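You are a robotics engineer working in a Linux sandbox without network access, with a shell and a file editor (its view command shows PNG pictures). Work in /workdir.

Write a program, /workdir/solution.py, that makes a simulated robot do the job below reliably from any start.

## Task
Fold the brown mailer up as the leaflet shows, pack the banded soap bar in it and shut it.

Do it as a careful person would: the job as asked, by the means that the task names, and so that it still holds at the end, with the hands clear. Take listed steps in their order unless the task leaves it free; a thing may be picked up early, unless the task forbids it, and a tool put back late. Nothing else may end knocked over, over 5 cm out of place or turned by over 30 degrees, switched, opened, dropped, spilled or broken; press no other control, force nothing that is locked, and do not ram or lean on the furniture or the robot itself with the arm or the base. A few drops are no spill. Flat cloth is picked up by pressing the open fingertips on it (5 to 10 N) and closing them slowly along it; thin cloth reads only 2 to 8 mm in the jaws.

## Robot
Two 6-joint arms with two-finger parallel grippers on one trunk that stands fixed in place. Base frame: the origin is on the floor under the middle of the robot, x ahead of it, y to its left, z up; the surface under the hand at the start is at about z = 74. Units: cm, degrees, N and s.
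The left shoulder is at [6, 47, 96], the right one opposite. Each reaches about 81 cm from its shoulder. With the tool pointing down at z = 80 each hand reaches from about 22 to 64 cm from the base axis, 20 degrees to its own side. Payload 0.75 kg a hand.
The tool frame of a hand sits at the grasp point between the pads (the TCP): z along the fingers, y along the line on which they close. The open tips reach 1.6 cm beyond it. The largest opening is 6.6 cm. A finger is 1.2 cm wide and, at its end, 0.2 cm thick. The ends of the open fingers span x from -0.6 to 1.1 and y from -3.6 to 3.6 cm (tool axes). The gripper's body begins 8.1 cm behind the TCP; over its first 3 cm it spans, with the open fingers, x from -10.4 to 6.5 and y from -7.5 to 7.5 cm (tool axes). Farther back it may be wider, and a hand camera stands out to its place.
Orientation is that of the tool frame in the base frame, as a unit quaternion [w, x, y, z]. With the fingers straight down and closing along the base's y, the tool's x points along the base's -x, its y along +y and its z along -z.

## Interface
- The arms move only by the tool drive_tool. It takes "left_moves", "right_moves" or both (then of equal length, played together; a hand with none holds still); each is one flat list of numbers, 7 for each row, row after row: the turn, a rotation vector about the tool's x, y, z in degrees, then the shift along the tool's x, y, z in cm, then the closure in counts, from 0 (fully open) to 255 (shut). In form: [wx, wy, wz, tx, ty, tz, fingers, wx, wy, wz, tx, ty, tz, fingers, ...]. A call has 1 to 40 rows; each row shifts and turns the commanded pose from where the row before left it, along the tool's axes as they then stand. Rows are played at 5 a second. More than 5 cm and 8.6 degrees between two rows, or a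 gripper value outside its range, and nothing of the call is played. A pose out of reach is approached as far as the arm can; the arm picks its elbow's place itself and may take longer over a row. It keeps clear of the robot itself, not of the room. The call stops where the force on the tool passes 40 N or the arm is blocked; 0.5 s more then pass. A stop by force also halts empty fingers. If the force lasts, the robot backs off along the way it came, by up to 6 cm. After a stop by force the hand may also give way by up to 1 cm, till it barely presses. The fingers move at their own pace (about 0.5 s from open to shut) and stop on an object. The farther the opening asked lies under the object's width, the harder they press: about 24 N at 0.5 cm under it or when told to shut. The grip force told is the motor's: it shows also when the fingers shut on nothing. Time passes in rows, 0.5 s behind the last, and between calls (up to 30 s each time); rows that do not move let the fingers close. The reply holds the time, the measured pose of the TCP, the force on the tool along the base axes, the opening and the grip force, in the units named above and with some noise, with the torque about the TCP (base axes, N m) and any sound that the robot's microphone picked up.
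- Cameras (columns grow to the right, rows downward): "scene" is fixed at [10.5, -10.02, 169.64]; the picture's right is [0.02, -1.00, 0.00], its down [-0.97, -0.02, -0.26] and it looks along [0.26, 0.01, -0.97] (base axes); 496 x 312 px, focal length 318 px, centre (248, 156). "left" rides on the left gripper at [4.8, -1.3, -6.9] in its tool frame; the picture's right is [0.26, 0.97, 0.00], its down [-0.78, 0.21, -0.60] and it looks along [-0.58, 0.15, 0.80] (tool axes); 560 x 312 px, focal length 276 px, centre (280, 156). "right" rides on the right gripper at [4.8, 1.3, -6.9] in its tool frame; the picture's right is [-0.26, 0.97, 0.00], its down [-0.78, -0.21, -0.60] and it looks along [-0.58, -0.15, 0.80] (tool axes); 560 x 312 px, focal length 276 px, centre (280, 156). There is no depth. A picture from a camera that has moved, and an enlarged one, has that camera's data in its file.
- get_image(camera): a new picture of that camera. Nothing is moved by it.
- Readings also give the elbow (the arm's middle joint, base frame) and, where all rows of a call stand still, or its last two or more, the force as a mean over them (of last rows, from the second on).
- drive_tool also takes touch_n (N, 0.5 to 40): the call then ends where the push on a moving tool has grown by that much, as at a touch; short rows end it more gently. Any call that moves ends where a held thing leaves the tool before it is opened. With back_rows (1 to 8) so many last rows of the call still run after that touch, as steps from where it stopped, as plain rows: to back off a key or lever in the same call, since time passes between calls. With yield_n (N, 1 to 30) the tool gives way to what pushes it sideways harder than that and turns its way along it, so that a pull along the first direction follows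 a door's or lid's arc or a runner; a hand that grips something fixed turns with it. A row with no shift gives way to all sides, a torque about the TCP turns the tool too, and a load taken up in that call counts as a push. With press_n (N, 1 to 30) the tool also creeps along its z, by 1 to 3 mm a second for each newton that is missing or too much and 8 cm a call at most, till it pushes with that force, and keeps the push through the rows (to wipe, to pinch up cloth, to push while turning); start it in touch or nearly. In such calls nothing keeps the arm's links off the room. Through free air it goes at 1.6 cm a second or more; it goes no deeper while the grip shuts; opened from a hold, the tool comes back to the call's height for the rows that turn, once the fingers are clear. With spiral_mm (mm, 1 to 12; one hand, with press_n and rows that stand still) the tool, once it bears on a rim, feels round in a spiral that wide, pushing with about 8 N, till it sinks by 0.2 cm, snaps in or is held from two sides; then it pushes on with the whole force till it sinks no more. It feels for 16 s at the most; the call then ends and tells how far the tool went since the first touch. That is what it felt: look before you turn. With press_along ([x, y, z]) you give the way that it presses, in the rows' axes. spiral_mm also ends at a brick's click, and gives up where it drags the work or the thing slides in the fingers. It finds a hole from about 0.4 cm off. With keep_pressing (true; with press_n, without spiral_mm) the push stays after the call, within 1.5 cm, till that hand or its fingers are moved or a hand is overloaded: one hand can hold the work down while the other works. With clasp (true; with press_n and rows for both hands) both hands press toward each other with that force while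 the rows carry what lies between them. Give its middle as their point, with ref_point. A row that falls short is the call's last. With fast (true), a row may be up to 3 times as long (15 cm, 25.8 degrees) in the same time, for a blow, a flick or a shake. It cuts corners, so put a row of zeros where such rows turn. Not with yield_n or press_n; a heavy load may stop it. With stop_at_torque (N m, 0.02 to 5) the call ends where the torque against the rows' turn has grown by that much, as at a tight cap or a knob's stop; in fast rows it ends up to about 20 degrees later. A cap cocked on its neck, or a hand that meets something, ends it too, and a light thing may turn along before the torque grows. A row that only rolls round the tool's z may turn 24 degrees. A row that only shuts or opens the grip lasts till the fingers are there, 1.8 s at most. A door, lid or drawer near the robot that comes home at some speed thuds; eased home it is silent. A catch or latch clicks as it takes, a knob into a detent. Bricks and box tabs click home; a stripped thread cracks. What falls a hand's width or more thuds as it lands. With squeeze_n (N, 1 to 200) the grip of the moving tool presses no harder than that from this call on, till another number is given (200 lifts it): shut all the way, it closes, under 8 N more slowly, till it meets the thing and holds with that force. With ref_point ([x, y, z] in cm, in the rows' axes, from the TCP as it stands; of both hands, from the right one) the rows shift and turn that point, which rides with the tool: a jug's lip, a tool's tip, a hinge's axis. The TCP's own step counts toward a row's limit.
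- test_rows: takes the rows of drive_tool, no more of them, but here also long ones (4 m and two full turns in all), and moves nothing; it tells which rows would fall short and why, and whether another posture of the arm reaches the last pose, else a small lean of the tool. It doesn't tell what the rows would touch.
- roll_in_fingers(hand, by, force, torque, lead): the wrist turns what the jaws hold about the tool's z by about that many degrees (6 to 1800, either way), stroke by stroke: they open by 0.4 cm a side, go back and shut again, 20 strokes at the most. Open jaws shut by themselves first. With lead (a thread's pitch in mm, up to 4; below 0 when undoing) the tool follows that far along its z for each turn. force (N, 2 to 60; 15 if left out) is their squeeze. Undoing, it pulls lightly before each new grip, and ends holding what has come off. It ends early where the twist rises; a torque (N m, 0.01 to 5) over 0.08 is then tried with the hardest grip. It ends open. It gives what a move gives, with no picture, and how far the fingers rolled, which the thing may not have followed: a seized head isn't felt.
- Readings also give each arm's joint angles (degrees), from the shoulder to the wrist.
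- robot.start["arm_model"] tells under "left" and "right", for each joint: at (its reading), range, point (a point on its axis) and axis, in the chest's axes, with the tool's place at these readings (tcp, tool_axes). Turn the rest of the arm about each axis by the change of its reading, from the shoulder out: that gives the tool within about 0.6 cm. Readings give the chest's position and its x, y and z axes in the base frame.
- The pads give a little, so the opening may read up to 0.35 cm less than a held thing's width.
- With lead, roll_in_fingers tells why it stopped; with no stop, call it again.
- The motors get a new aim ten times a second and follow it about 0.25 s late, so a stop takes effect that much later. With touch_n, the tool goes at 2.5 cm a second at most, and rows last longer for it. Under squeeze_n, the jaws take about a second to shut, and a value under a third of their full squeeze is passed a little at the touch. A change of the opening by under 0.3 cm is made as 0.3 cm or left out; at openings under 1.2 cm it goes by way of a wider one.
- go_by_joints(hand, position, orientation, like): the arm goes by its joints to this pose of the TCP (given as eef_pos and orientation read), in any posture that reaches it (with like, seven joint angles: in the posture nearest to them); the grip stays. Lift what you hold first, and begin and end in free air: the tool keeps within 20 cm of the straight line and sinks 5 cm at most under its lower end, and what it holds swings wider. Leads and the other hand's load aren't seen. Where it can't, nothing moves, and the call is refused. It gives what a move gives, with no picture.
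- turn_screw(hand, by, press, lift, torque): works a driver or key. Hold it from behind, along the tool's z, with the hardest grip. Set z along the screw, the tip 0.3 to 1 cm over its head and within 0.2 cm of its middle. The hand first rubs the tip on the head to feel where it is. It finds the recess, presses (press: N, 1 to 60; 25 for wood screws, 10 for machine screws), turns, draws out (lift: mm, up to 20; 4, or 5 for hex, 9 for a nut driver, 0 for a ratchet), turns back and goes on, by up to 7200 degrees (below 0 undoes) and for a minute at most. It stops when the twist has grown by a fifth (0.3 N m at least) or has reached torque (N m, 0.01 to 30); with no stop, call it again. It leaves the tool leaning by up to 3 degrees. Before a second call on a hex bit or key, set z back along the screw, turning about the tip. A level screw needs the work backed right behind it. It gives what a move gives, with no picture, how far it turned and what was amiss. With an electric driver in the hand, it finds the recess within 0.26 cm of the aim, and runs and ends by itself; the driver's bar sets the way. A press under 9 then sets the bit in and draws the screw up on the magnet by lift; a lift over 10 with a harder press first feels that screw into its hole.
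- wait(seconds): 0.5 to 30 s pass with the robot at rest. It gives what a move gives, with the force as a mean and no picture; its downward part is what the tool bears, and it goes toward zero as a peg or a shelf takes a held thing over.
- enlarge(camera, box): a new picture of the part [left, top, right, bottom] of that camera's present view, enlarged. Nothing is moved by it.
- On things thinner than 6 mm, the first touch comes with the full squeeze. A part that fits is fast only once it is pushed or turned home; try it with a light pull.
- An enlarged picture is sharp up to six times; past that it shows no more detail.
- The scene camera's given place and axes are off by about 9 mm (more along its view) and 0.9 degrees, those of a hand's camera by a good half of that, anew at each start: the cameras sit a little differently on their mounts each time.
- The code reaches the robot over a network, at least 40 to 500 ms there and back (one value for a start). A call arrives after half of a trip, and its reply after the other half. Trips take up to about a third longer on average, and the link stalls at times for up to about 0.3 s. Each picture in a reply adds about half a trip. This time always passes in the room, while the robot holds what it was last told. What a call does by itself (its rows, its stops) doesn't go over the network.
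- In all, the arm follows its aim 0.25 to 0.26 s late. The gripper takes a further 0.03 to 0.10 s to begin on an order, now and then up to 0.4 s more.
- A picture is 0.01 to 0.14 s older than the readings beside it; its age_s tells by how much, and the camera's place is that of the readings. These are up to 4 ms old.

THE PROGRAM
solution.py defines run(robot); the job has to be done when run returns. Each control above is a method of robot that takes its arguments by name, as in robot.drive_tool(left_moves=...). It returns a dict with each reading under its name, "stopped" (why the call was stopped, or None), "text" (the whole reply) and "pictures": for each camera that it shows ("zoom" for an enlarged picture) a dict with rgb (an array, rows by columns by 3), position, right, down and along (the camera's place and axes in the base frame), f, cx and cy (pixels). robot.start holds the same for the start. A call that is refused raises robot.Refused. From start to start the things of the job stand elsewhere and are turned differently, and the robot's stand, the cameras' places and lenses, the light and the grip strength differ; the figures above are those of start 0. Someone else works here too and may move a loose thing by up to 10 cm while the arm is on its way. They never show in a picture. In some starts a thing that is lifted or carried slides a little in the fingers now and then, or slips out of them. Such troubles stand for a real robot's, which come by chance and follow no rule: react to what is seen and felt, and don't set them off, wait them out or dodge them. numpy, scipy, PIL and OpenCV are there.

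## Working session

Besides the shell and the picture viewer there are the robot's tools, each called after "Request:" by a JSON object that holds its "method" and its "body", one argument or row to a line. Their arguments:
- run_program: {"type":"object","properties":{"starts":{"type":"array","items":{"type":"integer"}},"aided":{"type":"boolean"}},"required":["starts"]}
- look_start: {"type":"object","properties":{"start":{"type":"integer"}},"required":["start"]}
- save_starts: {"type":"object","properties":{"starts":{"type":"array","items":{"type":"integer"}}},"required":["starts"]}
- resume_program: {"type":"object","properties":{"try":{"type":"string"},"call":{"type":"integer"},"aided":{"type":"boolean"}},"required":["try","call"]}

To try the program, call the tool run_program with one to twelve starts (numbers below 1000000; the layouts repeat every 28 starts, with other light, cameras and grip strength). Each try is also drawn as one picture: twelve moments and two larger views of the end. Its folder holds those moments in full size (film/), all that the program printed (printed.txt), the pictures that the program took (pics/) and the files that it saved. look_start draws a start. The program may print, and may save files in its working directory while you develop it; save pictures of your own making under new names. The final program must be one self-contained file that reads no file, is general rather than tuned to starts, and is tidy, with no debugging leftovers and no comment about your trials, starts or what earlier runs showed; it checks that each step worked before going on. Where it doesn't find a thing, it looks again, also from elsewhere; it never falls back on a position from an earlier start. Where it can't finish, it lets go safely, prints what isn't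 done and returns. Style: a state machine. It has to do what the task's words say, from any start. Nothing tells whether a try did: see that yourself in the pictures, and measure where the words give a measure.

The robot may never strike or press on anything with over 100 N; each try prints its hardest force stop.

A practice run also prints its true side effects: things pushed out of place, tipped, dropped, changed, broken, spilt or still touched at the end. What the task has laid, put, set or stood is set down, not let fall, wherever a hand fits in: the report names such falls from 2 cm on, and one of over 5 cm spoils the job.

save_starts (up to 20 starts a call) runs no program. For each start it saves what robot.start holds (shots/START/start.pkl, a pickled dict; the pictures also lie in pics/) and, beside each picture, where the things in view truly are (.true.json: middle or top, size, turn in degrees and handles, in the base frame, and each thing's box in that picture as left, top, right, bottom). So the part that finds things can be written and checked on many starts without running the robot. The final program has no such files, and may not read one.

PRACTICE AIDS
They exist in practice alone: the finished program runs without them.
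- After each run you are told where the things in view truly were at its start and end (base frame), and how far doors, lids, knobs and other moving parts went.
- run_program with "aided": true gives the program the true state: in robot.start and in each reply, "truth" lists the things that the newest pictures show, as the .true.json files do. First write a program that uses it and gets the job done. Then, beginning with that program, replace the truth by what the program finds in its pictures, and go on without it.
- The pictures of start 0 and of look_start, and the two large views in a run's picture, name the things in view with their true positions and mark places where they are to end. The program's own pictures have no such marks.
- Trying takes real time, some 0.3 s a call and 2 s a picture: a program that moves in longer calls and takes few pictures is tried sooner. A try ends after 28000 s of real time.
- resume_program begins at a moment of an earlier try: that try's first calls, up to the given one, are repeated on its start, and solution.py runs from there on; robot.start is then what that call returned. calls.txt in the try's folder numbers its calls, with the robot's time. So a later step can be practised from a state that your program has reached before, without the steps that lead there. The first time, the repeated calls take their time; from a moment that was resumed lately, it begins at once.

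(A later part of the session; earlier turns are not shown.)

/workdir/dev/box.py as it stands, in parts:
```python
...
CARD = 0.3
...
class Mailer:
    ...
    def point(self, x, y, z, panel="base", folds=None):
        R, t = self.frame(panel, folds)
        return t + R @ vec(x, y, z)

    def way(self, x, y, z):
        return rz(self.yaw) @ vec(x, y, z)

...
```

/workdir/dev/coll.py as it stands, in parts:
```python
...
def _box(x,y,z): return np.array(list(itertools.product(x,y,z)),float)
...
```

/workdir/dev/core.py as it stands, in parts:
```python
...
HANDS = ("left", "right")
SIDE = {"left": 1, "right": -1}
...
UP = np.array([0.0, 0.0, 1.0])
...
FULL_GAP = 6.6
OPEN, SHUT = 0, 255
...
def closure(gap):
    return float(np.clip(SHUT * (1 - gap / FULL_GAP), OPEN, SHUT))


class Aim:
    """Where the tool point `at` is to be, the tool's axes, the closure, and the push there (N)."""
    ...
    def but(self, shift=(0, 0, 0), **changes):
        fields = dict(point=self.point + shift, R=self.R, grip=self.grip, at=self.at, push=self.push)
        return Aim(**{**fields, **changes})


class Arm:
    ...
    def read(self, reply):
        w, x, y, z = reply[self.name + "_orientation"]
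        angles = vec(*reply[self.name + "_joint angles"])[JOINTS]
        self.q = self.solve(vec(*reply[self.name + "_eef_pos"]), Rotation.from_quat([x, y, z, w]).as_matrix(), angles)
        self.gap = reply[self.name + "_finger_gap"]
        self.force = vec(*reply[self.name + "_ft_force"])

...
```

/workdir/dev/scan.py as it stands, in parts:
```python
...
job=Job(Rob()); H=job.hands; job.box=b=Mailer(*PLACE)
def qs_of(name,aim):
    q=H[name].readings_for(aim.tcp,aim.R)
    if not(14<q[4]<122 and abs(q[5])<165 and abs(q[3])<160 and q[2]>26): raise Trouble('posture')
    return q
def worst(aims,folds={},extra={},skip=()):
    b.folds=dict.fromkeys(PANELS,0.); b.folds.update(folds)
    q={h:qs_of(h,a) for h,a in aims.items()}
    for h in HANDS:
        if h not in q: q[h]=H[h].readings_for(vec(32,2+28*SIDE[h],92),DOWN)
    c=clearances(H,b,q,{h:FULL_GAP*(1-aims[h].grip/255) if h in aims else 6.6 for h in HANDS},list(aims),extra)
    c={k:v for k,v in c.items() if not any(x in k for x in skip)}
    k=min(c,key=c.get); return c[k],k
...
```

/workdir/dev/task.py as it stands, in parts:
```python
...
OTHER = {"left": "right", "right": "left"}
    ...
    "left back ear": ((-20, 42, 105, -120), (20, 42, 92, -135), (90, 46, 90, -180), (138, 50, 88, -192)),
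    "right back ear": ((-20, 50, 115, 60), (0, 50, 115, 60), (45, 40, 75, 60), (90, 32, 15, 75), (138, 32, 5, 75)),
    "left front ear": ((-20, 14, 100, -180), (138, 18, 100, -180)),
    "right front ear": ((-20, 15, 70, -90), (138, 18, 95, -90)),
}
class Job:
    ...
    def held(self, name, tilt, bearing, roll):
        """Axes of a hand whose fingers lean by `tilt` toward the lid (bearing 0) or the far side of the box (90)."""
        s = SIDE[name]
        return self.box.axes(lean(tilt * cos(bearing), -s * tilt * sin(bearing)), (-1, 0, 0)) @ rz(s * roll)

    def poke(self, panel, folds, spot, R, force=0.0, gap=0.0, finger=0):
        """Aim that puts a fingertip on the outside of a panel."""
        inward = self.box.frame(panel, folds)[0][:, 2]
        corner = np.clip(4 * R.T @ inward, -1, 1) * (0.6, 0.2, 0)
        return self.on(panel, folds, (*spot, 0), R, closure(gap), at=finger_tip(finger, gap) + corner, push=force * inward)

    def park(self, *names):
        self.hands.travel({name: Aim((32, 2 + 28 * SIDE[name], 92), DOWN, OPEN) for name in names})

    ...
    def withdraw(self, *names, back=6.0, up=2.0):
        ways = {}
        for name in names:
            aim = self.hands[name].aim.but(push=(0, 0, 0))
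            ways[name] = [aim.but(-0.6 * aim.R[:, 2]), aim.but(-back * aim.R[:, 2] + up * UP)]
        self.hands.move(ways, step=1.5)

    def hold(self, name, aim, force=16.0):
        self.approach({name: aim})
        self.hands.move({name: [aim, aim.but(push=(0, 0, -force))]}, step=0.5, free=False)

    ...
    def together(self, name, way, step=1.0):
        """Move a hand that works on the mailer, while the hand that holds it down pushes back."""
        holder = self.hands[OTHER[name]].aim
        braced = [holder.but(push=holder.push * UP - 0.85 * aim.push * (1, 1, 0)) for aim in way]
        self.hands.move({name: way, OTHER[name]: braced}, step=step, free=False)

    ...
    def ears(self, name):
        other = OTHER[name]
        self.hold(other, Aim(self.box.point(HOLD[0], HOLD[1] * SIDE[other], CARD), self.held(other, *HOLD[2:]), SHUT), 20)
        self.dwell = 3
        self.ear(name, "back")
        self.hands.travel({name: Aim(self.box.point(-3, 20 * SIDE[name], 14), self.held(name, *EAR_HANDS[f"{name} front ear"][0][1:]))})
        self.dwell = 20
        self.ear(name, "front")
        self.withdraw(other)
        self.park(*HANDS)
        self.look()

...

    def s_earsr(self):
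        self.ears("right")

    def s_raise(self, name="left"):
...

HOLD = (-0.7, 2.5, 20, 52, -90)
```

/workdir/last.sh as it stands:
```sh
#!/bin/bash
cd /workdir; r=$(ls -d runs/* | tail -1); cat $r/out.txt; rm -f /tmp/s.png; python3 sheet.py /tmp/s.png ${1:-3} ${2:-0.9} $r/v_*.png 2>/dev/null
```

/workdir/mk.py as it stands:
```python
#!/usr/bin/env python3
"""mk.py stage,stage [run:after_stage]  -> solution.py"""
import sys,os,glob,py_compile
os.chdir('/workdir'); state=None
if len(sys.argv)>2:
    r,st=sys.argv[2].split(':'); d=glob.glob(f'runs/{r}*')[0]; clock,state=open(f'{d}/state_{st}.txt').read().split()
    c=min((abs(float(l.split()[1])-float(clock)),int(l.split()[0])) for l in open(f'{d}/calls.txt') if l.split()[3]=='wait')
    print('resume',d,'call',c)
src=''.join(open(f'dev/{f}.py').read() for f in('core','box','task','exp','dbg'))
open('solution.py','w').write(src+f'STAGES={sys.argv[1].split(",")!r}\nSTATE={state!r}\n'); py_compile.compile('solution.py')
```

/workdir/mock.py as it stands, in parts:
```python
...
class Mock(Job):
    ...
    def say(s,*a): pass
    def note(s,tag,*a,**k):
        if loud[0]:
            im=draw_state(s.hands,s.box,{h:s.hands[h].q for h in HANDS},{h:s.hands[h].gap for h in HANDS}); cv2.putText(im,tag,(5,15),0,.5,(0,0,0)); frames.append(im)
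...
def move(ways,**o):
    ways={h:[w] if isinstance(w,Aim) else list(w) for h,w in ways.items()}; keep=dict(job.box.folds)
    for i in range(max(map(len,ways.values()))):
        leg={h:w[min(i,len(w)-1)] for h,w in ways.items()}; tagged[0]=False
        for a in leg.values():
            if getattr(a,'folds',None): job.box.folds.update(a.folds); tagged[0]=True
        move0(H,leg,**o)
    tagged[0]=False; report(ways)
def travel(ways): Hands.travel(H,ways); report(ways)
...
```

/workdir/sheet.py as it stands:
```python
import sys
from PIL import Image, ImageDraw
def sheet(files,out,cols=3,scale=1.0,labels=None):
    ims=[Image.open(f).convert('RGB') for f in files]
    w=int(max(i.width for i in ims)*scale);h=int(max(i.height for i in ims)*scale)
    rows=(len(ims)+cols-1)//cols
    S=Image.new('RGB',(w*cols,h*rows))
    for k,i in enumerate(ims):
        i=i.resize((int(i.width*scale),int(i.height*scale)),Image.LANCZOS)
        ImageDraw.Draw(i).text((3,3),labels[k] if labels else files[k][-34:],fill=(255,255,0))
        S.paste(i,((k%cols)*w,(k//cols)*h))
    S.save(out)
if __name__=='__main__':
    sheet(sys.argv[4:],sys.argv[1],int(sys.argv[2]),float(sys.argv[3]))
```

```bash
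cd /workdir; cat mock.py dev/coll.py dev/scan.py dev/earscan.py
```

```text
#!/usr/bin/env python3
"""mock.py stages [first stage to report] [dx dy dyaw]: reach and clearances without the simulator"""
import sys,pickle,inspect
exec(''.join(open(f'/workdir/dev/{f}.py').read() for f in('core','box','task','exp','coll')))
np.set_printoptions(precision=0,suppress=True,linewidth=200)
stages=sys.argv[1].split(','); first=sys.argv[2] if len(sys.argv)>2 else stages[0]; off=[float(v) for v in sys.argv[3:6]] or [0,0,0]
class Rob:
    wait=lambda s,**k:None
    start=pickle.load(open('/workdir/shots/5/start.pkl','rb'))
frames=[]; loud=[False]; touched=[]
class Mock(Job):
    def look(s,*a,**k): pass
    def snap(s,*a,**k): s.note(a[0] if a else "")
    def say(s,*a): pass
    def note(s,tag,*a,**k):
        if loud[0]:
            im=draw_state(s.hands,s.box,{h:s.hands[h].q for h in HANDS},{h:s.hands[h].gap for h in HANDS}); cv2.putText(im,tag,(5,15),0,.5,(0,0,0)); frames.append(im)
    def on(s,panel,folds,*a,**k):
        r=Job.on(s,panel,folds,*a,**k); r.folds=folds; touched.clear(); touched.append(panel); return r
job=Mock(Rob()); H=job.hands; job.box=Mailer(32.4,-4.2,5)
move0=Hands.move
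def follow(rows,last,free,dwell,**o):
    worst={}; q5=[]; n=len(next(iter(rows.values())))
    for i in range(n):
        for h,tr in rows.items(): a=H[h]; a.q=a.goal=tr[i][0]; a.gap=FULL_GAP*(1-tr[i][3]/255); q5.append(a.q)
        if loud[0] and (i%2==0 or i==n-1) and (not tagged[0] or i==n-1):
            for k,v in clearances(H,job.box,{h:H[h].q for h in HANDS},{h:H[h].gap for h in HANDS},list(rows),getattr(job,'extra',{})).items(): worst[k]=min(worst.get(k,9),v)
    for h in rows: H[h].aim=last[h]
    acc[0]+=n; acc[1]+=q5
    for k,v in worst.items(): acc[2][k]=min(acc[2].get(k,9),v)
H._follow=follow; H.reply={'text':''}; tagged=[False]; acc=[0,[],{}]
def report(names):
    q=np.array(acc[1]); bad={k:v for k,v in acc[2].items() if not('finger' in k and k.split('/')[1] in touched) and v<(0.25 if 'finger' in k and '/r.' not in k else 1.2)}
    warn=' '.join(f'q{j+1}={q[:,j].min():.0f}..{q[:,j].max():.0f}' for j,(lo,hi) in {1:(-50,64),2:(28,160),3:(-160,160),4:(14,120),5:(-165,165)}.items() if q[:,j].min()<lo or q[:,j].max()>hi)
    if loud[0] and (bad or warn):
        st=[f for f in inspect.stack()[2:] if f.function not in('<module>',)]
        print(' ','<'.join(f'{f.function}:{f.lineno-L0}' for f in st[:2]),''.join(n[0] for n in names),warn,' '.join(f'{k}={v:.1f}' for k,v in sorted(bad.items(),key=lambda t:t[1])[:7]))
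    acc[1]=[]; acc[2]={}
L0=sum(open(f'/workdir/dev/{f}.py').read().count('\n') for f in('core','box'))
def move(ways,**o):
    ways={h:[w] if isinstance(w,Aim) else list(w) for h,w in ways.items()}; keep=dict(job.box.folds)
    for i in range(max(map(len,ways.values()))):
        leg={h:w[min(i,len(w)-1)] for h,w in ways.items()}; tagged[0]=False
        for a in leg.values():
            if getattr(a,'folds',None): job.box.folds.update(a.folds); tagged[0]=True
        move0(H,leg,**o)
    tagged[0]=False; report(ways)
def travel(ways): Hands.travel(H,ways); report(ways)
H.move=move; H.travel=travel
job.park(*HANDS)
AFTER={'front':{'front':80},'back':{'back':80,'lid':0},'raise':{'left outer':50,'left top':0,'left inner':0},'earsl':{'left front ear':85,'left back ear':85},'earsr':{'right front ear':85,'right back ear':85}}
for name in stages:
    loud[0]|=name==first
    if loud[0]: print(name)
    n=acc[0]
    try: getattr(job,'s_'+name)()
    except Trouble as e:
        import traceback; print('TROUBLE',e,[f'{f.name}:{f.lineno-L0}' for f in traceback.extract_tb(e.__traceback__) if f.lineno>L0]); break
    job.box.folds.update(AFTER.get(name,{}))
    if name=='drag': job.box.centre+=[off[0],off[1],0]; job.box.yaw+=off[2]
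print('rows',acc[0])
if frames:
    frames=frames[:8]; frames+=[frames[0]*0+255]*(len(frames)%2); cv2.imwrite('/tmp/m.png',np.vstack([np.hstack(frames[i:i+2]) for i in range(0,len(frames),2)]))

# ---- clearance checks (development)
from scipy.spatial import ConvexHull
import itertools
def _box(x,y,z): return np.array(list(itertools.product(x,y,z)),float)
def hand_parts(name,gap):
    g=gap/2; P={}
    for s in (1,-1):
        P[f'finger{s:+d}']=np.vstack([_box((-.15,1.05),(s*g,s*(g+.2)),(1.6,)),_box((-3.7,2.5),(s*(g+.4),s*(g+2.9)),(-5.3,)),_box((-3,1.5),(s*(g+.4),s*(g+2.6)),(-7.8,))])
    P['rail']=_box((-3,2.5),(-7.5,7.5),(-7.8,-10.6)); P['motor']=_box((-4.4,3.2),(-3.5,3.5),(-9,-21))
    P['dummy']=_box((-11,-4),(-2.4,2.4),(-8.3,-13.3)); c=-1.3*SIDE[name]; P['cam']=_box((2.5,6.5),(c-1.4,c+1.4),(-6.5,-9.7))
    return P
from scipy.optimize import nnls
def hull_dist(A,B):
    D=(A[:,None]-B[None]).reshape(-1,3); lam,_=nnls(np.vstack([D.T,np.full(len(D),1e3)]),np.array([0,0,0,1e3]))
    return float(np.linalg.norm(lam@D/lam.sum()))
def arm_world(arm,q,gap):
    p,R=arm.pose(q); W={k:v@R.T+p for k,v in hand_parts(arm.name,gap).items()}
    _,_,ax,pt=arm.chain(q+arm.offsets); wr=p-20*R[:,2]; el=pt[2]+arm.shift
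    u=unit(wr-el); a=ax[2]; b=cross(u,a); W['forearm']=np.array([c+i*2.8*a+j*2.8*b for c in (el,wr+2*u) for i in(1,-1) for j in (1,-1)])
    return W
ROOM={'beam':_box((-10,17),(-70,70),(76,83.3)),'table':_box((19,80),(-80,23),(70,74)),'leaflet':np.array([(x,y,z) for y in(-20,18) for x,z in((62,74),(72,99),(82,74))],float),
      'wood':_box((18,62),(24,80),(70,75.1)),'guests':_box((25.5,46),(-40,-34.3),(74,79.4))}
def box_world(m):
    return {k:np.array([m.point(x,y,z,k) for x,y in PANELS[k][3] for z in (0,CARD)]) for k in PANELS}
def clearances(H,m,qs,gaps,moving,extra={}):
    W={h:arm_world(H[h],qs[h],gaps[h]) for h in HANDS}; B=box_world(m) if m else {}; out={}
    def test(key,A,C):
        if (A.min(0)-C.max(0)).max()>2.5 or (C.min(0)-A.max(0)).max()>2.5: return
        out[key]=min(out.get(key,9),hull_dist(A,C))
    for h in moving:
        for k,A in W[h].items():
            for n,C in {**ROOM,**extra}.items():
                if n=='table':
                    if not k.startswith('finger'): out[f'{h[0]}.{k}/table']=A[:,2].min()-TABLE
                else: test(f'{h[0]}.{k}/{n}',A,C)
            for n,C in B.items():
                if C[:,2].max()>TABLE+0.5: test(f'{h[0]}.{k}/{n}',A,C)
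    for k,A in W['left'].items():
        for n,C in W['right'].items(): test(f'l.{k}/r.{n}',A,C)
    return out
def draw_state(H,m,qs,gaps,extra={},size=420):
    objs=[(v,(150,150,150)) for k,v in ROOM.items() if k!='table']+[(v,(60,200,60)) for v in extra.values()]+[(v,(60,120,190)) for v in box_world(m).values()]
    for h,c in (('left',(200,60,40)),('right',(40,40,200))): objs+=[(v,c) for v in arm_world(H[h],qs[h],gaps[h]).values()]
    ims=[]; c0=m.centre+[3,0,10]; sc=size/64
    for u,v in (((0,-1,0),(-1,0,0)),((0,-1,0),(0,0,-1)),((1,0,0),(0,0,-1))):
        im=np.full((size,size,3),255,np.uint8); Mx=np.array([u,v],float).T
        if v[2]: cv2.line(im,(0,int(size/2+10*sc)),(size,int(size/2+10*sc)),(0,0,0),1)
        for A,c in objs: cv2.polylines(im,[cv2.convexHull(((A-c0)@Mx*sc+size/2).astype(np.int32))],True,c,1,cv2.LINE_AA)
        ims.append(im if not v[2] else im[int(size*.2):int(size*.7)])
    return np.hstack([ims[0],np.vstack(ims[1:])[:size]])
import pickle,itertools,sys
exec(''.join(open(f'/workdir/dev/{f}.py').read() for f in('core','box','task','coll')))
np.set_printoptions(precision=0,suppress=True,linewidth=200)
class Rob:
    start=pickle.load(open('/workdir/shots/5/start.pkl','rb'))
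job=Job(Rob()); H=job.hands; job.box=b=Mailer(*PLACE)
def qs_of(name,aim):
    q=H[name].readings_for(aim.tcp,aim.R)
    if not(14<q[4]<122 and abs(q[5])<165 and abs(q[3])<160 and q[2]>26): raise Trouble('posture')
    return q
def worst(aims,folds={},extra={},skip=()):
    b.folds=dict.fromkeys(PANELS,0.); b.folds.update(folds)
    q={h:qs_of(h,a) for h,a in aims.items()}
    for h in HANDS:
        if h not in q: q[h]=H[h].readings_for(vec(32,2+28*SIDE[h],92),DOWN)
    c=clearances(H,b,q,{h:FULL_GAP*(1-aims[h].grip/255) if h in aims else 6.6 for h in HANDS},list(aims),extra)
    c={k:v for k,v in c.items() if not any(x in k for x in skip)}
    k=min(c,key=c.get); return c[k],k
def hand(name,ln,az,roll):
    """fingers lean `ln` from straight down toward azimuth `az` (0 = at the lid, 90 = at the box's middle from the hand's own side); roll 0 = camera toward the robot"""
    s=SIDE[name]; z=lean(ln*cos(az),-s*ln*sin(az))
    return b.axes(z,(-1,0,0))@rz(s*roll)
def tipface(R,n,gap=0):
    m=R.T@n; return TIP+vec(0.6*np.sign(m[0])*min(1,abs(m[0])*4),(gap/2+0.2)*np.sign(m[1])*min(1,abs(m[1])*4),0)
exec(open('/workdir/dev/scan.py').read())
name=sys.argv[1]; s=SIDE[name]; o=OTHER[name]; end=sys.argv[2]
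SOAP={'soap':_box((25,52),(-38,-20.5),(74,77))}
sx=1 if end=='back' else -1; ear=f'{name} {end} ear'
ES=(-20,0,22,45,68,90,114,138)
G=[(ln,az,r) for ln in (8,16,24,32,40,46,52) for az in range(0,135,15) for r in range(-180,180,15)]
Rs=np.array([hand(name,*g) for g in G]); C=np.full((len(ES),len(G)),-9.); K={}
for i,e in enumerate(ES):
    folds={'front':80,'back':78,ear:max(e,0)}
    if end=='front': folds[f'{name} back ear']=80
    b.folds=dict.fromkeys(PANELS,0.); b.folds.update(folds); f2={**folds,ear:e}; n=b.frame(ear,f2)[0][:,2]
    B={k:v for k,v in box_world(b).items() if v[:,2].max()>TABLE+.5}; B.update({k:ROOM[k] for k in('beam','wood')}); B.update(SOAP)
    lo={k:v.min(0) for k,v in B.items()}; hi={k:v.max(0) for k,v in B.items()}; parts=hand_parts(name,0)
    for j,R in enumerate(Rs):
        a=Aim(b.point(sx*7.4,s*12.1,0,ear,f2),R,SHUT,at=tipface(R,n)); p=a.tcp
        W={k:v@R.T+p for k,v in parts.items()}
        # push the finger back till it only touches the ear
        back=0
        if e>=0:
            while back<2.5 and min(hull_dist(W[f]-back*n,B[ear]) for f in('finger+1','finger-1'))<1e-3: back+=0.25
        if back>(2.0 if e<50 else 1.0 if e<100 else 0.5): continue
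        W={k:v-back*n for k,v in W.items()}
        c=min(v[:,2].min()-TABLE for k,v in W.items() if k[0]!='f'); key='table'
        for k,A in W.items():
            if c<0.3: break
            l,h=A.min(0),A.max(0); bonus=0.6*(k[0]=='f')
            for m,V in B.items():
                if (k[0]=='f' and m==ear and e>=0) or max((l-hi[m]).max(),(lo[m]-h).max())>min(c,2.5): continue
                d=hull_dist(A,V)+bonus+(0.8 if k[0]=='f' and m==ear else 0)
                if d<c: c,key=d,k+'/'+m
        if c<0.3: continue
        try: q=qs_of(name,a)
        except Trouble: continue
        if q[4]<18 or abs(q[5])>155 or abs(q[3])>130: continue
        C[i,j]=min(c,2.5); K[i,j]=(key,back,q)
ang=np.degrees(np.arccos(np.clip((np.einsum('aij,bij->ab',Rs,Rs)-1)/2,-1,1)))
for lim in (1,17):
    V=np.exp(-3*C[0]); P=[]
    for i in range(1,len(ES)):
        T=V[:,None]+np.where(ang<=lim,ang*2e-5,1e9); P.append(T.argmin(0)); V=T.min(0)+np.exp(-3*C[i])
    j=int(V.argmin()); path=[j]
    for p in P[::-1]: path.append(int(p[path[-1]]))
    print(name,end,'lim',lim,' '.join(f'{G[j]}:{C[i,j]:.1f}'.replace(' ','') for i,j in enumerate(path[::-1])))
    print('     ',' '.join(f'{K[i,j][0]}({K[i,j][1]},{K[i,j][2][3]:.0f},{K[i,j][2][4]:.0f})' for i,j in enumerate(path[::-1]) if (i,j) in K))
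```

```bash
cd /workdir; cat runs/055_start5/out.txt; ls runs/055_start5; ls shots/5 shots/5/pics
```

```text
   forked l miss [-0.19 -0.12 -0.03] F [-2.  0. -3.] gap 6.61
[22] forked M [35.6 -0.1] 11.0 (6, 75.4) back=76 front=82 Lbe=81 Lfe=88 lid=5 Ro=2
   raised l miss [0.59 0.03 0.22] F [-3.  4. -0.] gap 6.58
[23] raised M [35.8 -0.1] 10.0 (0, 74.1) back=75 front=80 Lbe=101 Li=12 Lo=93 Lt=18 lid=5
[24] free M [35.8 -0.1] 10.0 (0, 74.1) back=75 front=80 Lfe=88 Lo=51 Lt=7 lid=5
   a l miss [ 0.49 -0.18  0.29] F [-0.  3.  1.] gap 6.58
[25] a M [35.8 -0.1] 10.0 (0, 74.1) back=74 front=80 Lbe=101 Lfe=107 Li=13 Lo=93 Lt=25 lid=5
   b l miss [ 0.54 -0.05  0.38] F [-2.  0.  1.] gap 6.61
[26] b M [35.8 -0.1] 10.0 (0, 74.1) back=74 front=80 Lbe=97 Lfe=92 Li=13 Lo=90 Lt=61 lid=5
   c l miss [0.61 0.01 0.35] F [ 2. -5.  1.] gap 6.61
[27] c M [35.8 -0.1] 10.0 (0, 74.1) back=74 front=80 Lbe=89 Lfe=89 Li=75 Lo=88 Lt=62 lid=5
   d l miss [ 0.65 -0.75  1.05] F [-4.  5.  5.] gap 2.52
[28] d M [35.8  0. ] 10.0 (0, 74.1) back=75 front=80 Lbe=89 Lfe=89 Li=101 Lo=89 Lt=54 lid=5
clock: 433.3
left_eef_pos: [33.61, 8.39, 77.98]
left_orientation: [-0.026, 0.998, 0.044, 0.025]
left_ft_force: [-1.6, 3.8, 9.5]
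left_mean force: [-2.83, 3.72, 8.76]
left_torque: [0.04, 0.13, -0.13]
left_finger_gap: 0.87
left_gripper_force: 29.1
left_joint angles: [56.1, 39.1, 0.0, 86.8, -5.0, 55.2, -115.9]
left_elbow: [19.09, 27.39, 115.49]
right_eef_pos: [35.92, -5.36, 75.43]
right_orientation: [-0.025, 0.626, 0.771, 0.114]
right_ft_force: [-1.1, 0.2, 15.0]
right_mean force: [-1.66, 0.2, 14.27]
right_torque: [0.33, -0.24, -0.03]
right_finger_gap: 0.0
right_gripper_force: 23.1
right_joint angles: [53.4, 41.1, 0.0, 90.3, 4.0, 35.4, 128.5]
right_elbow: [20.42, -27.6, 114.7]
left joints allow a turn about the tool's z of: [60.0, -290.0]
chest position: [-0.02, 0.02, 95.99]
chest axes: [[1.0, 0.0, 0.0004], [0.0, 1.0, -0.0002], [-0.0004, 0.0002, 1.0]]
   e l miss [ 0.6  -0.24  0.96] F [-2.  4. 10.] gap 0.87
[29] e M [35.9 -0.1] 10.0 (0, 74.1) back=76 front=80 Lbe=90 Lfe=90 Li=123 Lo=90 Lt=55 lid=5
   f l miss [ 0.67  0.22 -0.11] F [ 1. -3. -4.] gap 2.97
[30] f M [35.9 -0.1] 10.0 (0, 74.1) back=76 front=80 Lbe=82 Lfe=88 Li=66 Lo=53 Lt=33 lid=5
calls.txt
film
film.png
out.txt
pics
printed.txt
solution.py
state_raise.txt
state_roll.txt
v_022_forked.png
v_023_raised.png
v_024_free.png
v_025_a.png
v_026_b.png
v_027_c.png
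v_028_d.png
v_029_e.png
v_030_f.png
shots/5:
pics
start.pkl

shots/5/pics:
000_left.json
000_left.png
000_left.true.json
000_right.json
000_right.png
000_right.true.json
000_scene.json
000_scene.png
000_scene.true.json
```

```bash
cd /workdir; for y in 0 -10; do echo "== dyaw $y"; timeout 280 ./mock.py drag,front,back,earsl,raise,roll front 0 0 $y; done
```

```text
== dyaw 0
front
  together:97<pry:117 rl  l.motor/r.finger-1=1.2
  together:97<pry:119 rl  l.motor/r.finger-1=1.2
  together:97<sweep:140 rl  l.cam/r.finger-1=1.0
back
  s_back:195 l  l.finger+1/tuck=0.0 l.dummy/leaflet=1.0
earsl
raise
  s_raise:268 l  l.finger+1/left inner=0.1
  approach:49<hold:61 r  r.dummy/tuck=0.8
roll
  together:97<s_roll:295 lr  l.rail/r.cam=0.8
  s_roll:299 l  l.rail/r.cam=1.0
  s_roll:301 l  l.finger+1/left top=0.0 l.finger-1/left front ear=0.0 l.finger-1/left top=0.0 l.finger-1/left outer=0.0 l.finger+1/left front ear=0.2 l.finger+1/left outer=0.2 l.rail/r.cam=1.0
  s_roll:304 l  l.rail/r.cam=1.0
  withdraw:58<s_roll:305 l  l.rail/r.cam=1.1
rows 842
== dyaw -10
front
  together:97<pry:117 rl  l.motor/r.finger-1=1.2
  together:97<pry:119 rl  l.motor/r.finger-1=1.2
  sweep:139<s_front:160 r  r.rail/beam=1.1
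  together:97<sweep:140 rl  l.cam/r.finger-1=1.0
back
  s_back:191 l  l.dummy/leaflet=0.0
  s_back:192 l  l.dummy/leaflet=0.0
  s_back:195 l  l.dummy/leaflet=0.0 l.finger+1/tuck=0.0
  together:97<s_back:199 lr  l.dummy/leaflet=0.0
earsl
raise
  s_raise:268 l  l.finger+1/left inner=0.1
  approach:49<hold:61 r  r.dummy/tuck=0.7
roll
  s_roll:289 l q6=-172..-41 
TROUBLE the left hand does not reach [34. 26. 86.] ['s_roll:290']
rows 794
```

```bash
cd /workdir; (timeout 500 python3 dev/earscan.py right back > /tmp/rb.txt &) ; timeout 500 python3 dev/earscan.py right front > /tmp/rf.txt; sleep 5; cat /tmp/rb.txt /tmp/rf.txt
```

```text
right back lim 1 (46,75,60):1.4 (46,75,60):1.4 (46,75,60):1.3 (46,75,60):1.4 (46,75,60):2.0 (46,75,60):2.1 (46,75,60):1.9 (46,75,60):0.8
      finger+1/right back ear(0,77,37) finger+1/right wing(1.75,79,36) cam/soap(1.0,82,35) cam/soap(0.5,86,34) cam/soap(0.25,89,33) dummy/right wing(0.25,89,32) dummy/right wing(0.25,89,31) dummy/tuck(0.25,87,30)
right back lim 17 (52,120,75):1.8 (46,105,75):1.5 (40,90,75):1.6 (40,75,75):1.7 (32,60,75):2.5 (24,30,75):1.8 (32,0,75):2.5 (32,0,75):2.3
      finger+1/right wing(0,51,82) cam/soap(0.75,54,62) dummy/right wing(0.75,59,45) cam/soap(0.75,73,31) rail/right wing(0.75,51,18) rail/right wing(0.75,-13,23) cam/right front ear(0.5,-47,34) rail/front(0.25,-45,36)
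right front lim 1 (32,75,90):1.6 (32,75,90):2.5 (32,75,90):2.5 (32,75,90):2.5 (32,75,90):2.5 (32,75,90):2.5 (32,75,90):2.5 (32,75,90):1.7
      finger-1/right front ear(0,75,20) cam/soap(1.0,73,21) finger+1/soap(0.75,69,22) finger+1/front(0.5,64,23) finger+1/front(0.25,61,24) finger+1/front(0.25,58,24) finger+1/front(0.25,56,24) finger+1/front(0.5,56,22)
right front lim 17 (32,0,-30):2.1 (24,15,-30):2.5 (24,15,-30):2.5 (16,15,-45):2.5 (8,15,-60):2.5 (8,15,-60):2.5 (8,30,-75):2.5 (8,75,-90):2.4
      finger+1/right front ear(0,-64,30) finger+1/front(0.75,-42,21) finger+1/front(0.75,-38,21) finger+1/front(0.75,-16,31) rail/right wing(1.0,-5,43) finger-1/front(0.75,-5,45) rail/right wing(0.5,-3,44) finger-1/front(0.5,6,46)
```

```bash
cd /workdir; cat > dev/exp.py <<'EOF'

def s_latch(self, name="left"):
    box, hands, other, s = self.box, self.hands, OTHER[name], SIDE[name]
    outer, top, inner = (f"{name} {part}" for part in ("outer", "top", "inner"))
    def aim(angle, rolled, tilt, force=0.0, gap=FULL_GAP):
        R = self.held(name, tilt, 90, -180)
        finger = -int(np.sign(R[:, 1] @ box.way(0, s, 0)))
        return self.poke(inner, {outer: angle, top: rolled / 2, inner: rolled / 2}, (-1.0, 19.2 * s), R, force, gap, finger)
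    behind = aim(48, 0, 20).but(box.way(0, 4.0 * s, 0))
    hands.travel({name: behind.but(box.way(0, 2 * s, 6))})
    hands.move({name: behind})
    self.together(name, [aim(50, 0, 20, 1), aim(70, 10, 20, 1.5), aim(88, 20, 18, 2), aim(96, 35, 14, 3), aim(95, 55, 10, 3), aim(92, 80, 6, 3)], step=1.0)
    self.together(name, [aim(91, 100, 3, 3), aim(90, 120, 0, 3), aim(90, 140, 0, 3)], step=0.8)
    R = self.held(name, 0, 90, -180)
    squeeze = Aim(box.point(-1.0, 8.5 * s, 1.9), R, SHUT)
    hands.move({name: squeeze.but(grip=closure(2.5))}, step=0.4, free=False)
    hands.move({name: squeeze}, free=False, dwell=5, squeeze_n=12)
    self.note("squeezed", name, cam=False)
    self.withdraw(other, back=8)
def s_latch2(self, name="left"):
    box, hands, other, s = self.box, self.hands, OTHER[name], SIDE[name]
    box.folds.update(front=80, back=76, lid=5)
    R = self.held("right", 15, 60, -90)
    at = lambda a, f=0: self.poke("front", {"front": a}, (-9.4, -6.5), R, f)
    hands.move({"right": at(60).but(4 * UP)})
    hands.move({"right": at(60)})
    hands.move({"right": [at(80, 2), at(94, 5)]}, step=0.5, free=False, dwell=2)
    self.note("front", "right", cam=False)
    hands.move({"right": [at(70), at(65).but(6 * UP)]}, step=1.5, free=False)
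    self.note("left off", cam=False)
    R = self.held("right", 45, 100, 0)
    at = lambda a, f=0: self.poke("lid", {"back": a, "lid": 5}, (17.5, -5), R, f)
    hands.travel({"right": [Aim(box.point(0, -20, 16), R), at(65).but(box.way(0, -11, 4))]})
    hands.move({"right": at(65)})
    for a in (88, 98, 106):
        hands.move({"right": at(a, 2)}, step=0.5, free=False, dwell=2)
        self.say([l for l in hands.reply["text"].split("\n") if "hear" in l or "sound" in l or "click" in l])
        self.note("lid", "right", "left", cam=False)
    hands.move({"left": hands["left"].aim.but(-0.5 * UP, push=(0, 0, -8))}, step=0.3, free=False, dwell=3)
    self.say([l for l in hands.reply["text"].split("\n") if "hear" in l or "sound" in l or "click" in l])
    self.note("down", "left", cam=False)
    hands.move({"left": hands["left"].aim}, free=False, dwell=5, squeeze_n=200)
    self.say([l for l in hands.reply["text"].split("\n") if "hear" in l or "sound" in l or "click" in l])
    self.note("hard", "left", cam=False)
    hands.move({"right": [at(80), at(65)]}, step=1.5, free=False)
    hands.move({name: hands[name].aim.but(grip=closure(3.0), push=(0, 0, 0))}, free=False, dwell=2)
    self.withdraw(name, back=7)
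    self.note("free", name, cam=False)
Job.s_latch = s_latch; Job.s_latch2 = s_latch2
EOF
sed -i "s/'raise':{'left outer':50,'left top':0,'left inner':0}/'raise':{'left outer':50,'left top':0,'left inner':0},'latch':{'left outer':90,'left top':90,'left inner':90}/" mock.py
./mock.py drag,front,back,earsl,raise,latch,latch2 latch2; ./mk.py latch,latch2 055:raise
```

```text
latch2
  s_latch2:335 r  r.finger+1/right front ear=0.1 r.finger-1/right front ear=0.1
  s_latch2:336 r  r.finger+1/right front ear=0.2
  s_latch2:338 r  r.finger+1/right front ear=0.1 r.finger-1/right front ear=0.2
  s_latch2:343 r  r.finger+1/tuck=0.0 r.finger-1/right wing=0.0 r.finger+1/right wing=0.2
  s_latch2:345 r  r.finger-1/right wing=0.0 r.finger+1/tuck=0.0
  s_latch2:345 r  r.finger-1/right wing=0.0
  s_latch2:345 r  r.finger-1/right wing=0.2
  s_latch2:348 l  l.motor/left wing=0.0 l.rail/lid=0.0 l.finger-1/left back ear=0.0 l.cam/left wing=0.0 l.motor/lid=0.0 l.finger-1/left top=0.0 l.rail/left wing=0.0
  s_latch2:351 l  l.motor/left wing=0.0 l.cam/left wing=0.0 l.finger-1/left back ear=0.0 l.rail/lid=0.0 l.motor/lid=0.0 l.finger-1/left top=0.0 l.rail/left wing=0.0
  s_latch2:354 r  r.finger+1/tuck=0.0 r.finger-1/right wing=0.0 r.finger+1/right wing=0.2
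rows 927
resume runs/055_start5 call (0.0, 180)
```

Request:
{"method": "resume_program", "body": {
  "try": "runs/055_start5",
  "call": 180,
  "aided": true
}}

```text
start 5: the program ran to its end; ended at 477 s after 32 calls; force stops 0; side effects: order box left side is still touched; order box left inner is still touched; order box flap is still touched; picture: runs/057_start5/film.png
truly, at the start (base frame, cm): brown mailer middle [32.4, -4.2, 74.1], turned -85.0 degrees; banded soap bar middle [46.8, -27.5, 75.5], turned 14.0 degrees; brown mailer inside top [32.8, -4.1, 74.3], turned -85.0 degrees; brown mailer left outer wall middle [31.4, 7.4, 74.1], turned to -0.0 degrees (shut 90.0, open 0.0); brown mailer left wall top middle [31.1, 10.5, 74.1], turned to -0.0 degrees (shut 90.0, open 0.0); brown mailer left back ear middle [39.2, 7.2, 74.1], turned to 0.0 degrees (shut 90.0, open 0.0); brown mailer left inner wall middle [30.8, 13.5, 74.1], turned to -0.0 degrees (shut 90.0, open 0.0); brown mailer left front ear middle [23.7, 5.9, 74.1], turned to -0.0 degrees (shut 90.0, open 0.0); guest soap middle [44.8, -37.0, 76.7], turned -93.0 degrees; brown mailer back wall middle [40.3, -3.5, 74.1], turned to -0.0 degrees (shut 90.0, open 0.0); guest soap middle [38.8, -37.0, 76.7], turned -88.0 degrees; brown mailer left lid wing middle [47.2, 6.8, 74.1], turned to 0.0 degrees (shut 90.0, open 0.0); brown mailer front wall middle [24.5, -4.8, 74.1], turned to 0.0 degrees (shut 90.0, open 0.0); guest soap middle [32.8, -37.0, 76.7], turned -92.0 degrees; brown mailer lid middle [48.0, -2.8, 74.1], turned to -0.0 degrees (shut 90.0, open 0.0); brown mailer right inner wall middle [33.9, -21.8, 74.1], turned to -0.0 degrees (shut 90.0,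 open 0.0)
truly, at the end (base frame, cm): brown mailer middle [34.4, 1.4, 79.0], turned -77.0 degrees; banded soap bar middle [46.8, -27.5, 75.5], turned 14.0 degrees; brown mailer inside top [34.8, 1.5, 79.0], turned -77.0 degrees; brown mailer left wall top middle [34.6, 9.5, 85.8], turned to 42.5 degrees (shut 90.0, open 0.0); brown mailer left inner wall middle [34.4, 7.7, 83.9], turned to 97.4 degrees (shut 90.0, open 0.0); brown mailer left front ear middle [30.6, 8.4, 84.4], turned to 88.6 degrees (shut 90.0, open 0.0); brown mailer left outer wall middle [33.4, 9.8, 83.1], turned to 86.6 degrees (shut 90.0, open 0.0); brown mailer right lid wing middle [45.3, -7.3, 85.2], turned to 1.4 degrees (shut 90.0, open 0.0); brown mailer left back ear middle [36.3, 10.2, 81.9], turned to 89.0 degrees (shut 90.0, open 0.0); brown mailer lid middle [43.1, 2.0, 86.8], turned to 7.7 degrees (shut 90.0, open 0.0); brown mailer left lid wing middle [40.9, 11.3, 88.5], turned to -1.1 degrees (shut 90.0, open 0.0); brown mailer tuck flap middle [45.4, 1.3, 93.7], turned to 0.9 degrees (shut 90.0, open 0.0); brown mailer front wall middle [30.4, -0.4, 83.4], turned to 80.2 degrees (shut 90.0, open 0.0); brown mailer back wall middle [40.2, 2.6, 79.6], turned to 86.4 degrees (shut 90.0, open 0.0); brown mailer right back ear middle [42.7, -7.6, 77.6], turned to -1.0 degrees (shut 90.0, open 0.0); brown mailer right outer wall middle [37.1, -9.7, 77.0], turned to 0.8 degrees (shut 90.0, open 0.0)
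truly, parts that move: brown mailer left outer wall turns from 90 (shut) to 0 (open) degrees: -0 at the start, -0 to 92.9 on the way, 86.6 at the end; brown mailer left wall top turns from 90 (shut) to 0 (open) degrees: -0 at the start, -0 to 61.6 on the way, 42.5 at the end; brown mailer left back ear turns from 90 (shut) to 0 (open) degrees: 0 at the start, -1 to 141.4 on the way, 89 at the end; brown mailer left inner wall turns from 90 (shut) to 0 (open) degrees: -0 at the start, -0 to 122.1 on the way, 97.4 at the end; brown mailer left front ear turns from 90 (shut) to 0 (open) degrees: -0 at the start, -8.7 to 146.9 on the way, 88.6 at the end; brown mailer back wall turns from 90 (shut) to 0 (open) degrees: -0 at the start, -0 to 137.6 on the way, 86.4 at the end; brown mailer left lid wing turns from 90 (shut) to 0 (open) degrees: 0 at the start, -1.2 to 0 on the way, -1.1 at the end; brown mailer front wall turns from 90 (shut) to 0 (open) degrees: 0 at the start, 0 to 138.9 on the way, 80.2 at the end
```

```bash
cd /workdir; ./last.sh
```

```text
   squeezed l miss [ 0.64 -0.53  1.01] F [ 1. -2.  6.] gap 1.96
[25] squeezed M [35.8  0. ] 10.0 (0, 74.1) back=75 front=80 Lbe=89 Lfe=89 Li=110 Lo=89 Lt=49 lid=5
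   front r miss [ 1.36 -0.68 -0.16] F [ 1.  1. -3.] gap 0.0
[26] front M [37.5  0.5] 18.0 (0, 74.2) back=78 front=80 Lbe=90 Lfe=90 Li=122 Lo=90 Lt=49 lid=5
[27] left off M [36.7  0.2] 14.0 (0, 74.1) back=78 front=80 Lbe=90 Lfe=90 Li=122 Lo=90 Lt=53 lid=5
[]
   lid r miss [ 0.27 -0.19 -0.03] F [14.  8. -4.] gap 0.0
   lid l miss [ 0.73 -0.39  0.87] F [ 2. -2.  3.] gap 0.87
[28] lid M [35.7 -0.5] 8.0 (2, 74.5) back=80 front=80 Lbe=90 Lfe=90 Li=119 Lo=90 Lt=60 lid=14
[]
   lid r miss [ 0.25 -0.24  0.16] F [11.  7. -2.] gap 0.0
   lid l miss [ 0.38 -0.65  0.86] F [-3.  2.  3.] gap 1.01
[29] lid M [34.5 -0.9] 3.0 (1, 74.3) back=80 front=80 Lbe=90 Lfe=90 Li=119 Lo=90 Lt=60 lid=18
[]
   lid r miss [ 0.55 -0.41  0.18] F [11.  7. -0.] gap 0.0
   lid l miss [ 0.18 -0.81  0.88] F [-1. -1.  4.] gap 1.09
[30] lid M [33.7 -1.1] -2.0 (1, 74.3) back=81 front=80 Lbe=90 Lfe=90 Li=119 Lo=90 Lt=60 lid=18
[]
   down l miss [ 0.26 -0.82  0.83] F [ 1. -4. 12.] gap 1.15
[31] down M [33.5 -1.1] -3.0 (0, 74.1) back=81 front=80 Lbe=90 Lfe=90 Li=118 Lo=90 Lt=61 lid=19
[]
   hard l miss [ 0.26 -0.82  0.83] F [ 2. -6. 11.] gap 1.12
[32] hard M [33.5 -1.1] -3.0 (0, 74.2) back=82 front=80 Lbe=90 Lfe=90 Li=118 Lo=90 Lt=61 lid=17
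   free l miss [ 0.4   0.03 -0.37] F [  7. -11.  -3.] gap 2.86
[33] free M [34.4  1.3] 13.0 (23, 79.0) back=86 front=80 Lbe=89 Lfe=89 Li=98 Lo=87 Lt=42 lid=8
```

```bash
cd /workdir; cat > /tmp/a.py <<'EOF'
exec(open('/workdir/dev/scan.py').read())
SOAP={'soap':_box((25,52),(-38,-20.5),(74,77))}
F={'front':84,'back':90,'lid':4,'right front ear':85,'right back ear':90,'left front ear':88,'left back ear':88,'left outer':90,'left top':90,'left inner':90}
b.folds.update(F)
roller=Aim(b.point(-1,8.5,1.9),job.held('left',0,90,-180),closure(1))
for X in (1.2,2.0):
  for ln in (10,16,22,28,34,40):
    for roll in (0,180):
        a=Aim(b.point(X,-8.5,1.4),job.held('right',ln,0,roll),SHUT)
        try:
            c=worst({'right':a,'left':roller},F,SOAP,skip=('finger+1/right back ear','finger-1/right back ear','finger+1/right front ear','finger-1/right front ear','l.finger'))
            a2=a.but(3*UP,grip=closure(3)); c2=worst({'right':a2},{**F,'back':76},SOAP,skip=('ear',))
            print(X,ln,roll,'%.1f %s'%c,'%.1f %s'%c2,qs_of('right',a))
        except Trouble as e: print(X,ln,roll,e,end=' | ')
EOF
python3 /tmp/a.py
```

```text
1.2 10 0 0.0 r.dummy/right wing 0.0 r.dummy/tuck [54. 42. 84. -9. 47. 50.]
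1.2 10 180 0.0 l.cam/left wing 1.9 r.cam/right wing [  54.   41.   86.  -10.   46. -129.]
1.2 16 0 0.0 r.dummy/tuck 0.0 r.dummy/tuck [ 55.  40.  89. -17.  41.  58.]
1.2 16 180 0.0 l.cam/left wing 3.0 r.cam/right wing [  56.   39.   91.  -18.   40. -121.]
1.2 22 0 0.0 r.dummy/right wing 0.4 r.dummy/tuck [ 57.  39.  93. -28.  36.  68.]
1.2 22 180 0.0 l.cam/left wing 3.0 r.finger-1/front [  58.   38.   95.  -29.   35. -110.]
1.2 28 0 0.0 r.dummy/right wing 1.9 r.dummy/tuck [ 59.  38.  97. -41.  33.  82.]
1.2 28 180 0.0 r.finger-1/front 2.4 r.finger-1/front [ 60.  38.  99. -43.  32. -95.]
1.2 34 0 0.0 l.cam/left wing 3.2 r.cam/front [ 61.  38. 100. -56.  32.  98.]
1.2 34 180 0.0 l.cam/left wing 1.7 r.finger-1/front [ 62.  38. 102. -58.  31. -79.]
1.2 40 0 0.0 l.cam/left wing 2.7 r.finger+1/front [ 63.  39. 103. -71.  33. 114.]
1.2 40 180 0.0 r.finger-1/front 1.0 r.finger-1/front [ 64.  39. 104. -73.  33. -63.]
2.0 10 0 0.0 r.finger+1/lid 0.0 r.dummy/tuck [53. 43. 82. -9. 48. 49.]
2.0 10 180 0.0 l.cam/left wing 1.2 r.cam/right wing [  54.   42.   84.  -10.   47. -130.]
2.0 16 0 0.0 r.dummy/right wing 0.0 r.dummy/tuck [ 55.  41.  87. -17.  42.  56.]
2.0 16 180 0.0 r.cam/right wing 2.2 r.cam/right wing [  56.   40.   89.  -18.   41. -122.]
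2.0 22 0 0.0 r.dummy/tuck 0.0 r.dummy/tuck [ 57.  39.  92. -27.  36.  67.]
2.0 22 180 0.0 l.cam/left wing 3.2 r.cam/right wing [  57.   39.   93.  -28.   36. -111.]
2.0 28 0 0.0 r.dummy/right wing 1.1 r.dummy/tuck [ 59.  39.  96. -40.  33.  81.]
2.0 28 180 0.0 l.cam/left wing 2.8 r.finger-1/front [ 59.  39.  97. -42.  32. -97.]
2.0 34 0 0.0 r.dummy/tuck 2.7 r.dummy/tuck [ 61.  39.  99. -56.  32.  96.]
2.0 34 180 0.0 l.cam/left wing 2.1 r.finger-1/front [ 61.  39. 100. -57.  31. -81.]
2.0 40 0 0.0 r.cam/front 2.2 r.cam/front [ 62.  39. 102. -71.  33. 112.]
2.0 40 180 0.0 l.cam/left wing 1.3 r.finger-1/front [ 63.  39. 103. -72.  33. -65.]
```

```bash
cd /workdir; python3 - <<'EOF'
s=open('dev/task.py').read()
s=s.replace('''((-20, 50, 115, 60), (0, 50, 115, 60), (45, 40, 75, 60), (90, 32, 15, 75), (138, 32, 5, 75)),''','''((-20, 46, 80, 60), (90, 46, 75, 60), (140, 46, 68, 66)),''')
s=s.replace('''((-20, 15, 70, -90), (138, 18, 95, -90)),''','''((-20, 12, 30, -70), (90, 10, 40, -75), (140, 10, 80, -90)),''')
s=s.replace('''        self.hold(other, Aim(self.box.point(HOLD[0], HOLD[1] * SIDE[other], CARD), self.held(other, *HOLD[2:]), SHUT), 20)
''','''        x, y, *way = HOLDS[other]
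        self.hold(other, Aim(self.box.point(x, y, CARD), self.held(other, *way), SHUT), 20)
''')
s=s.replace('''HOLD = (-0.7, 2.5, 20, 52, -90)''','''HOLDS = {"left": (-0.8, 3.0, 15, 75, -180), "right": (-0.7, -2.5, 20, 52, -90)}''')
s=s.replace("self.dwell = 20","self.dwell = 3")
s=s.replace('''    def s_earsr(self):
''','''    def s_earsr(self):
        self.box.folds.update(front=80, back=78, lid=4)
''')
open('dev/task.py','w').write(s)
s=open('mock.py').read()
s=s.replace("job.park(*HANDS)\nAFTER","job.extra={'soap':_box((25,52),(-38,-20.5),(74,77))}\njob.park(*HANDS)\nAFTER")
open('mock.py','w').write(s)
EOF
./mock.py drag,front,back,earsl,earsr earsr; ./mk.py earsr 054:stand
```

```text
earsr
  together:97<ear:225 rl  r.rail/right wing=0.5 r.dummy/tuck=0.9
  together:97<ear:228 rl  r.dummy/tuck=1.2
  together:97<ear:225 rl  l.rail/r.cam=0.0
  together:97<ear:228 rl  l.rail/r.cam=0.5
rows 831
resume runs/054_start5 call (0.0, 156)
```

```bash
cd /workdir; python3 - <<'EOF'
s=open('dev/task.py').read()
s=s.replace('''((-20, 12, 30, -70), (90, 10, 40, -75), (140, 10, 80, -90)),''','''((-20, 14, 50, -80), (90, 15, 75, -90), (140, 20, 95, -90)),''')
s=s.replace('''(140, 46, 68, 66)),''','''(140, 48, 70, 62)),''')
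s=s.replace("(-0.8, 3.0, 15, 75, -180)","(-0.8, 3.6, 15, 75, -180)")
open('dev/task.py','w').write(s)
EOF
./mock.py drag,front,back,earsl,earsr earsr; ./mk.py earsr 054:stand
```

```text
earsr
  together:97<ear:225 rl  r.dummy/tuck=0.7 r.rail/right wing=0.9 r.dummy/lid=1.1 r.dummy/right wing=1.2
rows 833
resume runs/054_start5 call (0.0, 156)
```

Request:
{"method": "resume_program", "body": {
  "try": "runs/054_start5",
  "call": 156,
  "aided": true
}}

```text
start 5: the program ran to its end; ended at 432 s after 30 calls; force stops 0; side effects: none; picture: runs/058_start5/film.png
truly, at the start (base frame, cm): brown mailer middle [32.4, -4.2, 74.1], turned -85.0 degrees; banded soap bar middle [46.8, -27.5, 75.5], turned 14.0 degrees; brown mailer inside top [32.8, -4.1, 74.3], turned -85.0 degrees; brown mailer left outer wall middle [31.4, 7.4, 74.1], turned to -0.0 degrees (shut 90.0, open 0.0); brown mailer left wall top middle [31.1, 10.5, 74.1], turned to -0.0 degrees (shut 90.0, open 0.0); brown mailer left back ear middle [39.2, 7.2, 74.1], turned to 0.0 degrees (shut 90.0, open 0.0); brown mailer left inner wall middle [30.8, 13.5, 74.1], turned to -0.0 degrees (shut 90.0, open 0.0); brown mailer left front ear middle [23.7, 5.9, 74.1], turned to -0.0 degrees (shut 90.0, open 0.0); guest soap middle [44.8, -37.0, 76.7], turned -93.0 degrees; brown mailer back wall middle [40.3, -3.5, 74.1], turned to -0.0 degrees (shut 90.0, open 0.0); guest soap middle [38.8, -37.0, 76.7], turned -88.0 degrees; brown mailer left lid wing middle [47.2, 6.8, 74.1], turned to 0.0 degrees (shut 90.0, open 0.0); brown mailer front wall middle [24.5, -4.8, 74.1], turned to 0.0 degrees (shut 90.0, open 0.0); guest soap middle [32.8, -37.0, 76.7], turned -92.0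 degrees; brown mailer lid middle [48.0, -2.8, 74.1], turned to -0.0 degrees (shut 90.0, open 0.0); brown mailer right inner wall middle [33.9, -21.8, 74.1], turned to -0.0 degrees (shut 90.0, open 0.0)
truly, at the end (base frame, cm): brown mailer middle [35.6, 0.2, 74.1], turned -80.0 degrees; banded soap bar middle [46.8, -27.5, 75.5], turned 14.0 degrees; brown mailer inside top [36.0, 0.2, 74.3], turned -80.0 degrees; guest soap middle [32.8, -37.0, 76.7], turned -92.0 degrees; guest soap middle [26.8, -37.0, 76.7], turned -87.0 degrees; guest soap middle [38.8, -37.0, 76.7], turned -88.0 degrees; brown mailer right inner wall middle [38.6, -17.3, 74.2], turned to -0.0 degrees (shut 90.0, open 0.0); brown mailer left inner wall middle [32.6, 17.6, 74.2], turned to -0.0 degrees (shut 90.0, open 0.0); brown mailer left lid wing middle [42.2, 11.1, 84.2], turned to 0.0 degrees (shut 90.0, open 0.0); brown mailer right wall top middle [38.1, -14.3, 74.2], turned to 0.5 degrees (shut 90.0, open 0.0); brown mailer right front ear middle [33.3, -9.1, 77.3], turned to 83.8 degrees (shut 90.0, open 0.0); guest soap middle [44.8, -37.0, 76.7], turned -93.0 degrees; brown mailer right lid wing middle [45.4, -8.0, 84.2], turned to 1.3 degrees (shut 90.0, open 0.0); brown mailer left wall top middle [33.1, 14.6, 74.2], turned to -0.0 degrees (shut 90.0, open 0.0); brown mailer right outer wall middle [37.6, -11.3, 74.2], turned to 0.2 degrees (shut 90.0, open 0.0); brown mailer right back ear middle [41.0, -7.9, 77.4], turned to 81.2 degrees (shut 90.0, open 0.0)
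truly, parts that move: brown mailer left outer wall turns from 90 (shut) to 0 (open) degrees: -0 at the start, -0 to 0.1 on the way, 0.1 at the end; brown mailer left wall top turns from 90 (shut) to 0 (open) degrees: -0 at the start, -0 to -0 on the way, -0 at the end; brown mailer left back ear turns from 90 (shut) to 0 (open) degrees: 0 at the start, -1 to 141.4 on the way, 81.4 at the end; brown mailer left inner wall turns from 90 (shut) to 0 (open) degrees: -0 at the start, -0 to -0 on the way, -0 at the end; brown mailer left front ear turns from 90 (shut) to 0 (open) degrees: -0 at the start, -8.7 to 146.9 on the way, 87.5 at the end; brown mailer back wall turns from 90 (shut) to 0 (open) degrees: -0 at the start, -0 to 137.6 on the way, 69.8 at the end; brown mailer left lid wing turns from 90 (shut) to 0 (open) degrees: 0 at the start, 0 to 0 on the way, 0 at the end; brown mailer front wall turns from 90 (shut) to 0 (open) degrees: 0 at the start, 0 to 138.9 on the way, 73 at the end
```

```bash
cd /workdir; ./last.sh
```

```text
   right back ear r miss [ 0.08 -0.    0.02] F [-1. -0. -0.] gap 0.0
[22] right back ear M [35.6  0.1] 10.0 (0, 74.1) back=70 front=80 Lbe=81 Lfe=88 lid=5 Rbe=141
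   right front ear r miss [-0.58  0.35  0.07] F [-6. -6.  1.] gap 0.0
[23] right front ear M [35.6  0.1] 10.0 (0, 74.1) back=70 front=73 Lbe=81 Lfe=88 lid=5 Rbe=81 Rfe=145
[24] look M [35.6  0.2] 10.0 (0, 74.1) Rbe=81 Rfe=84
```

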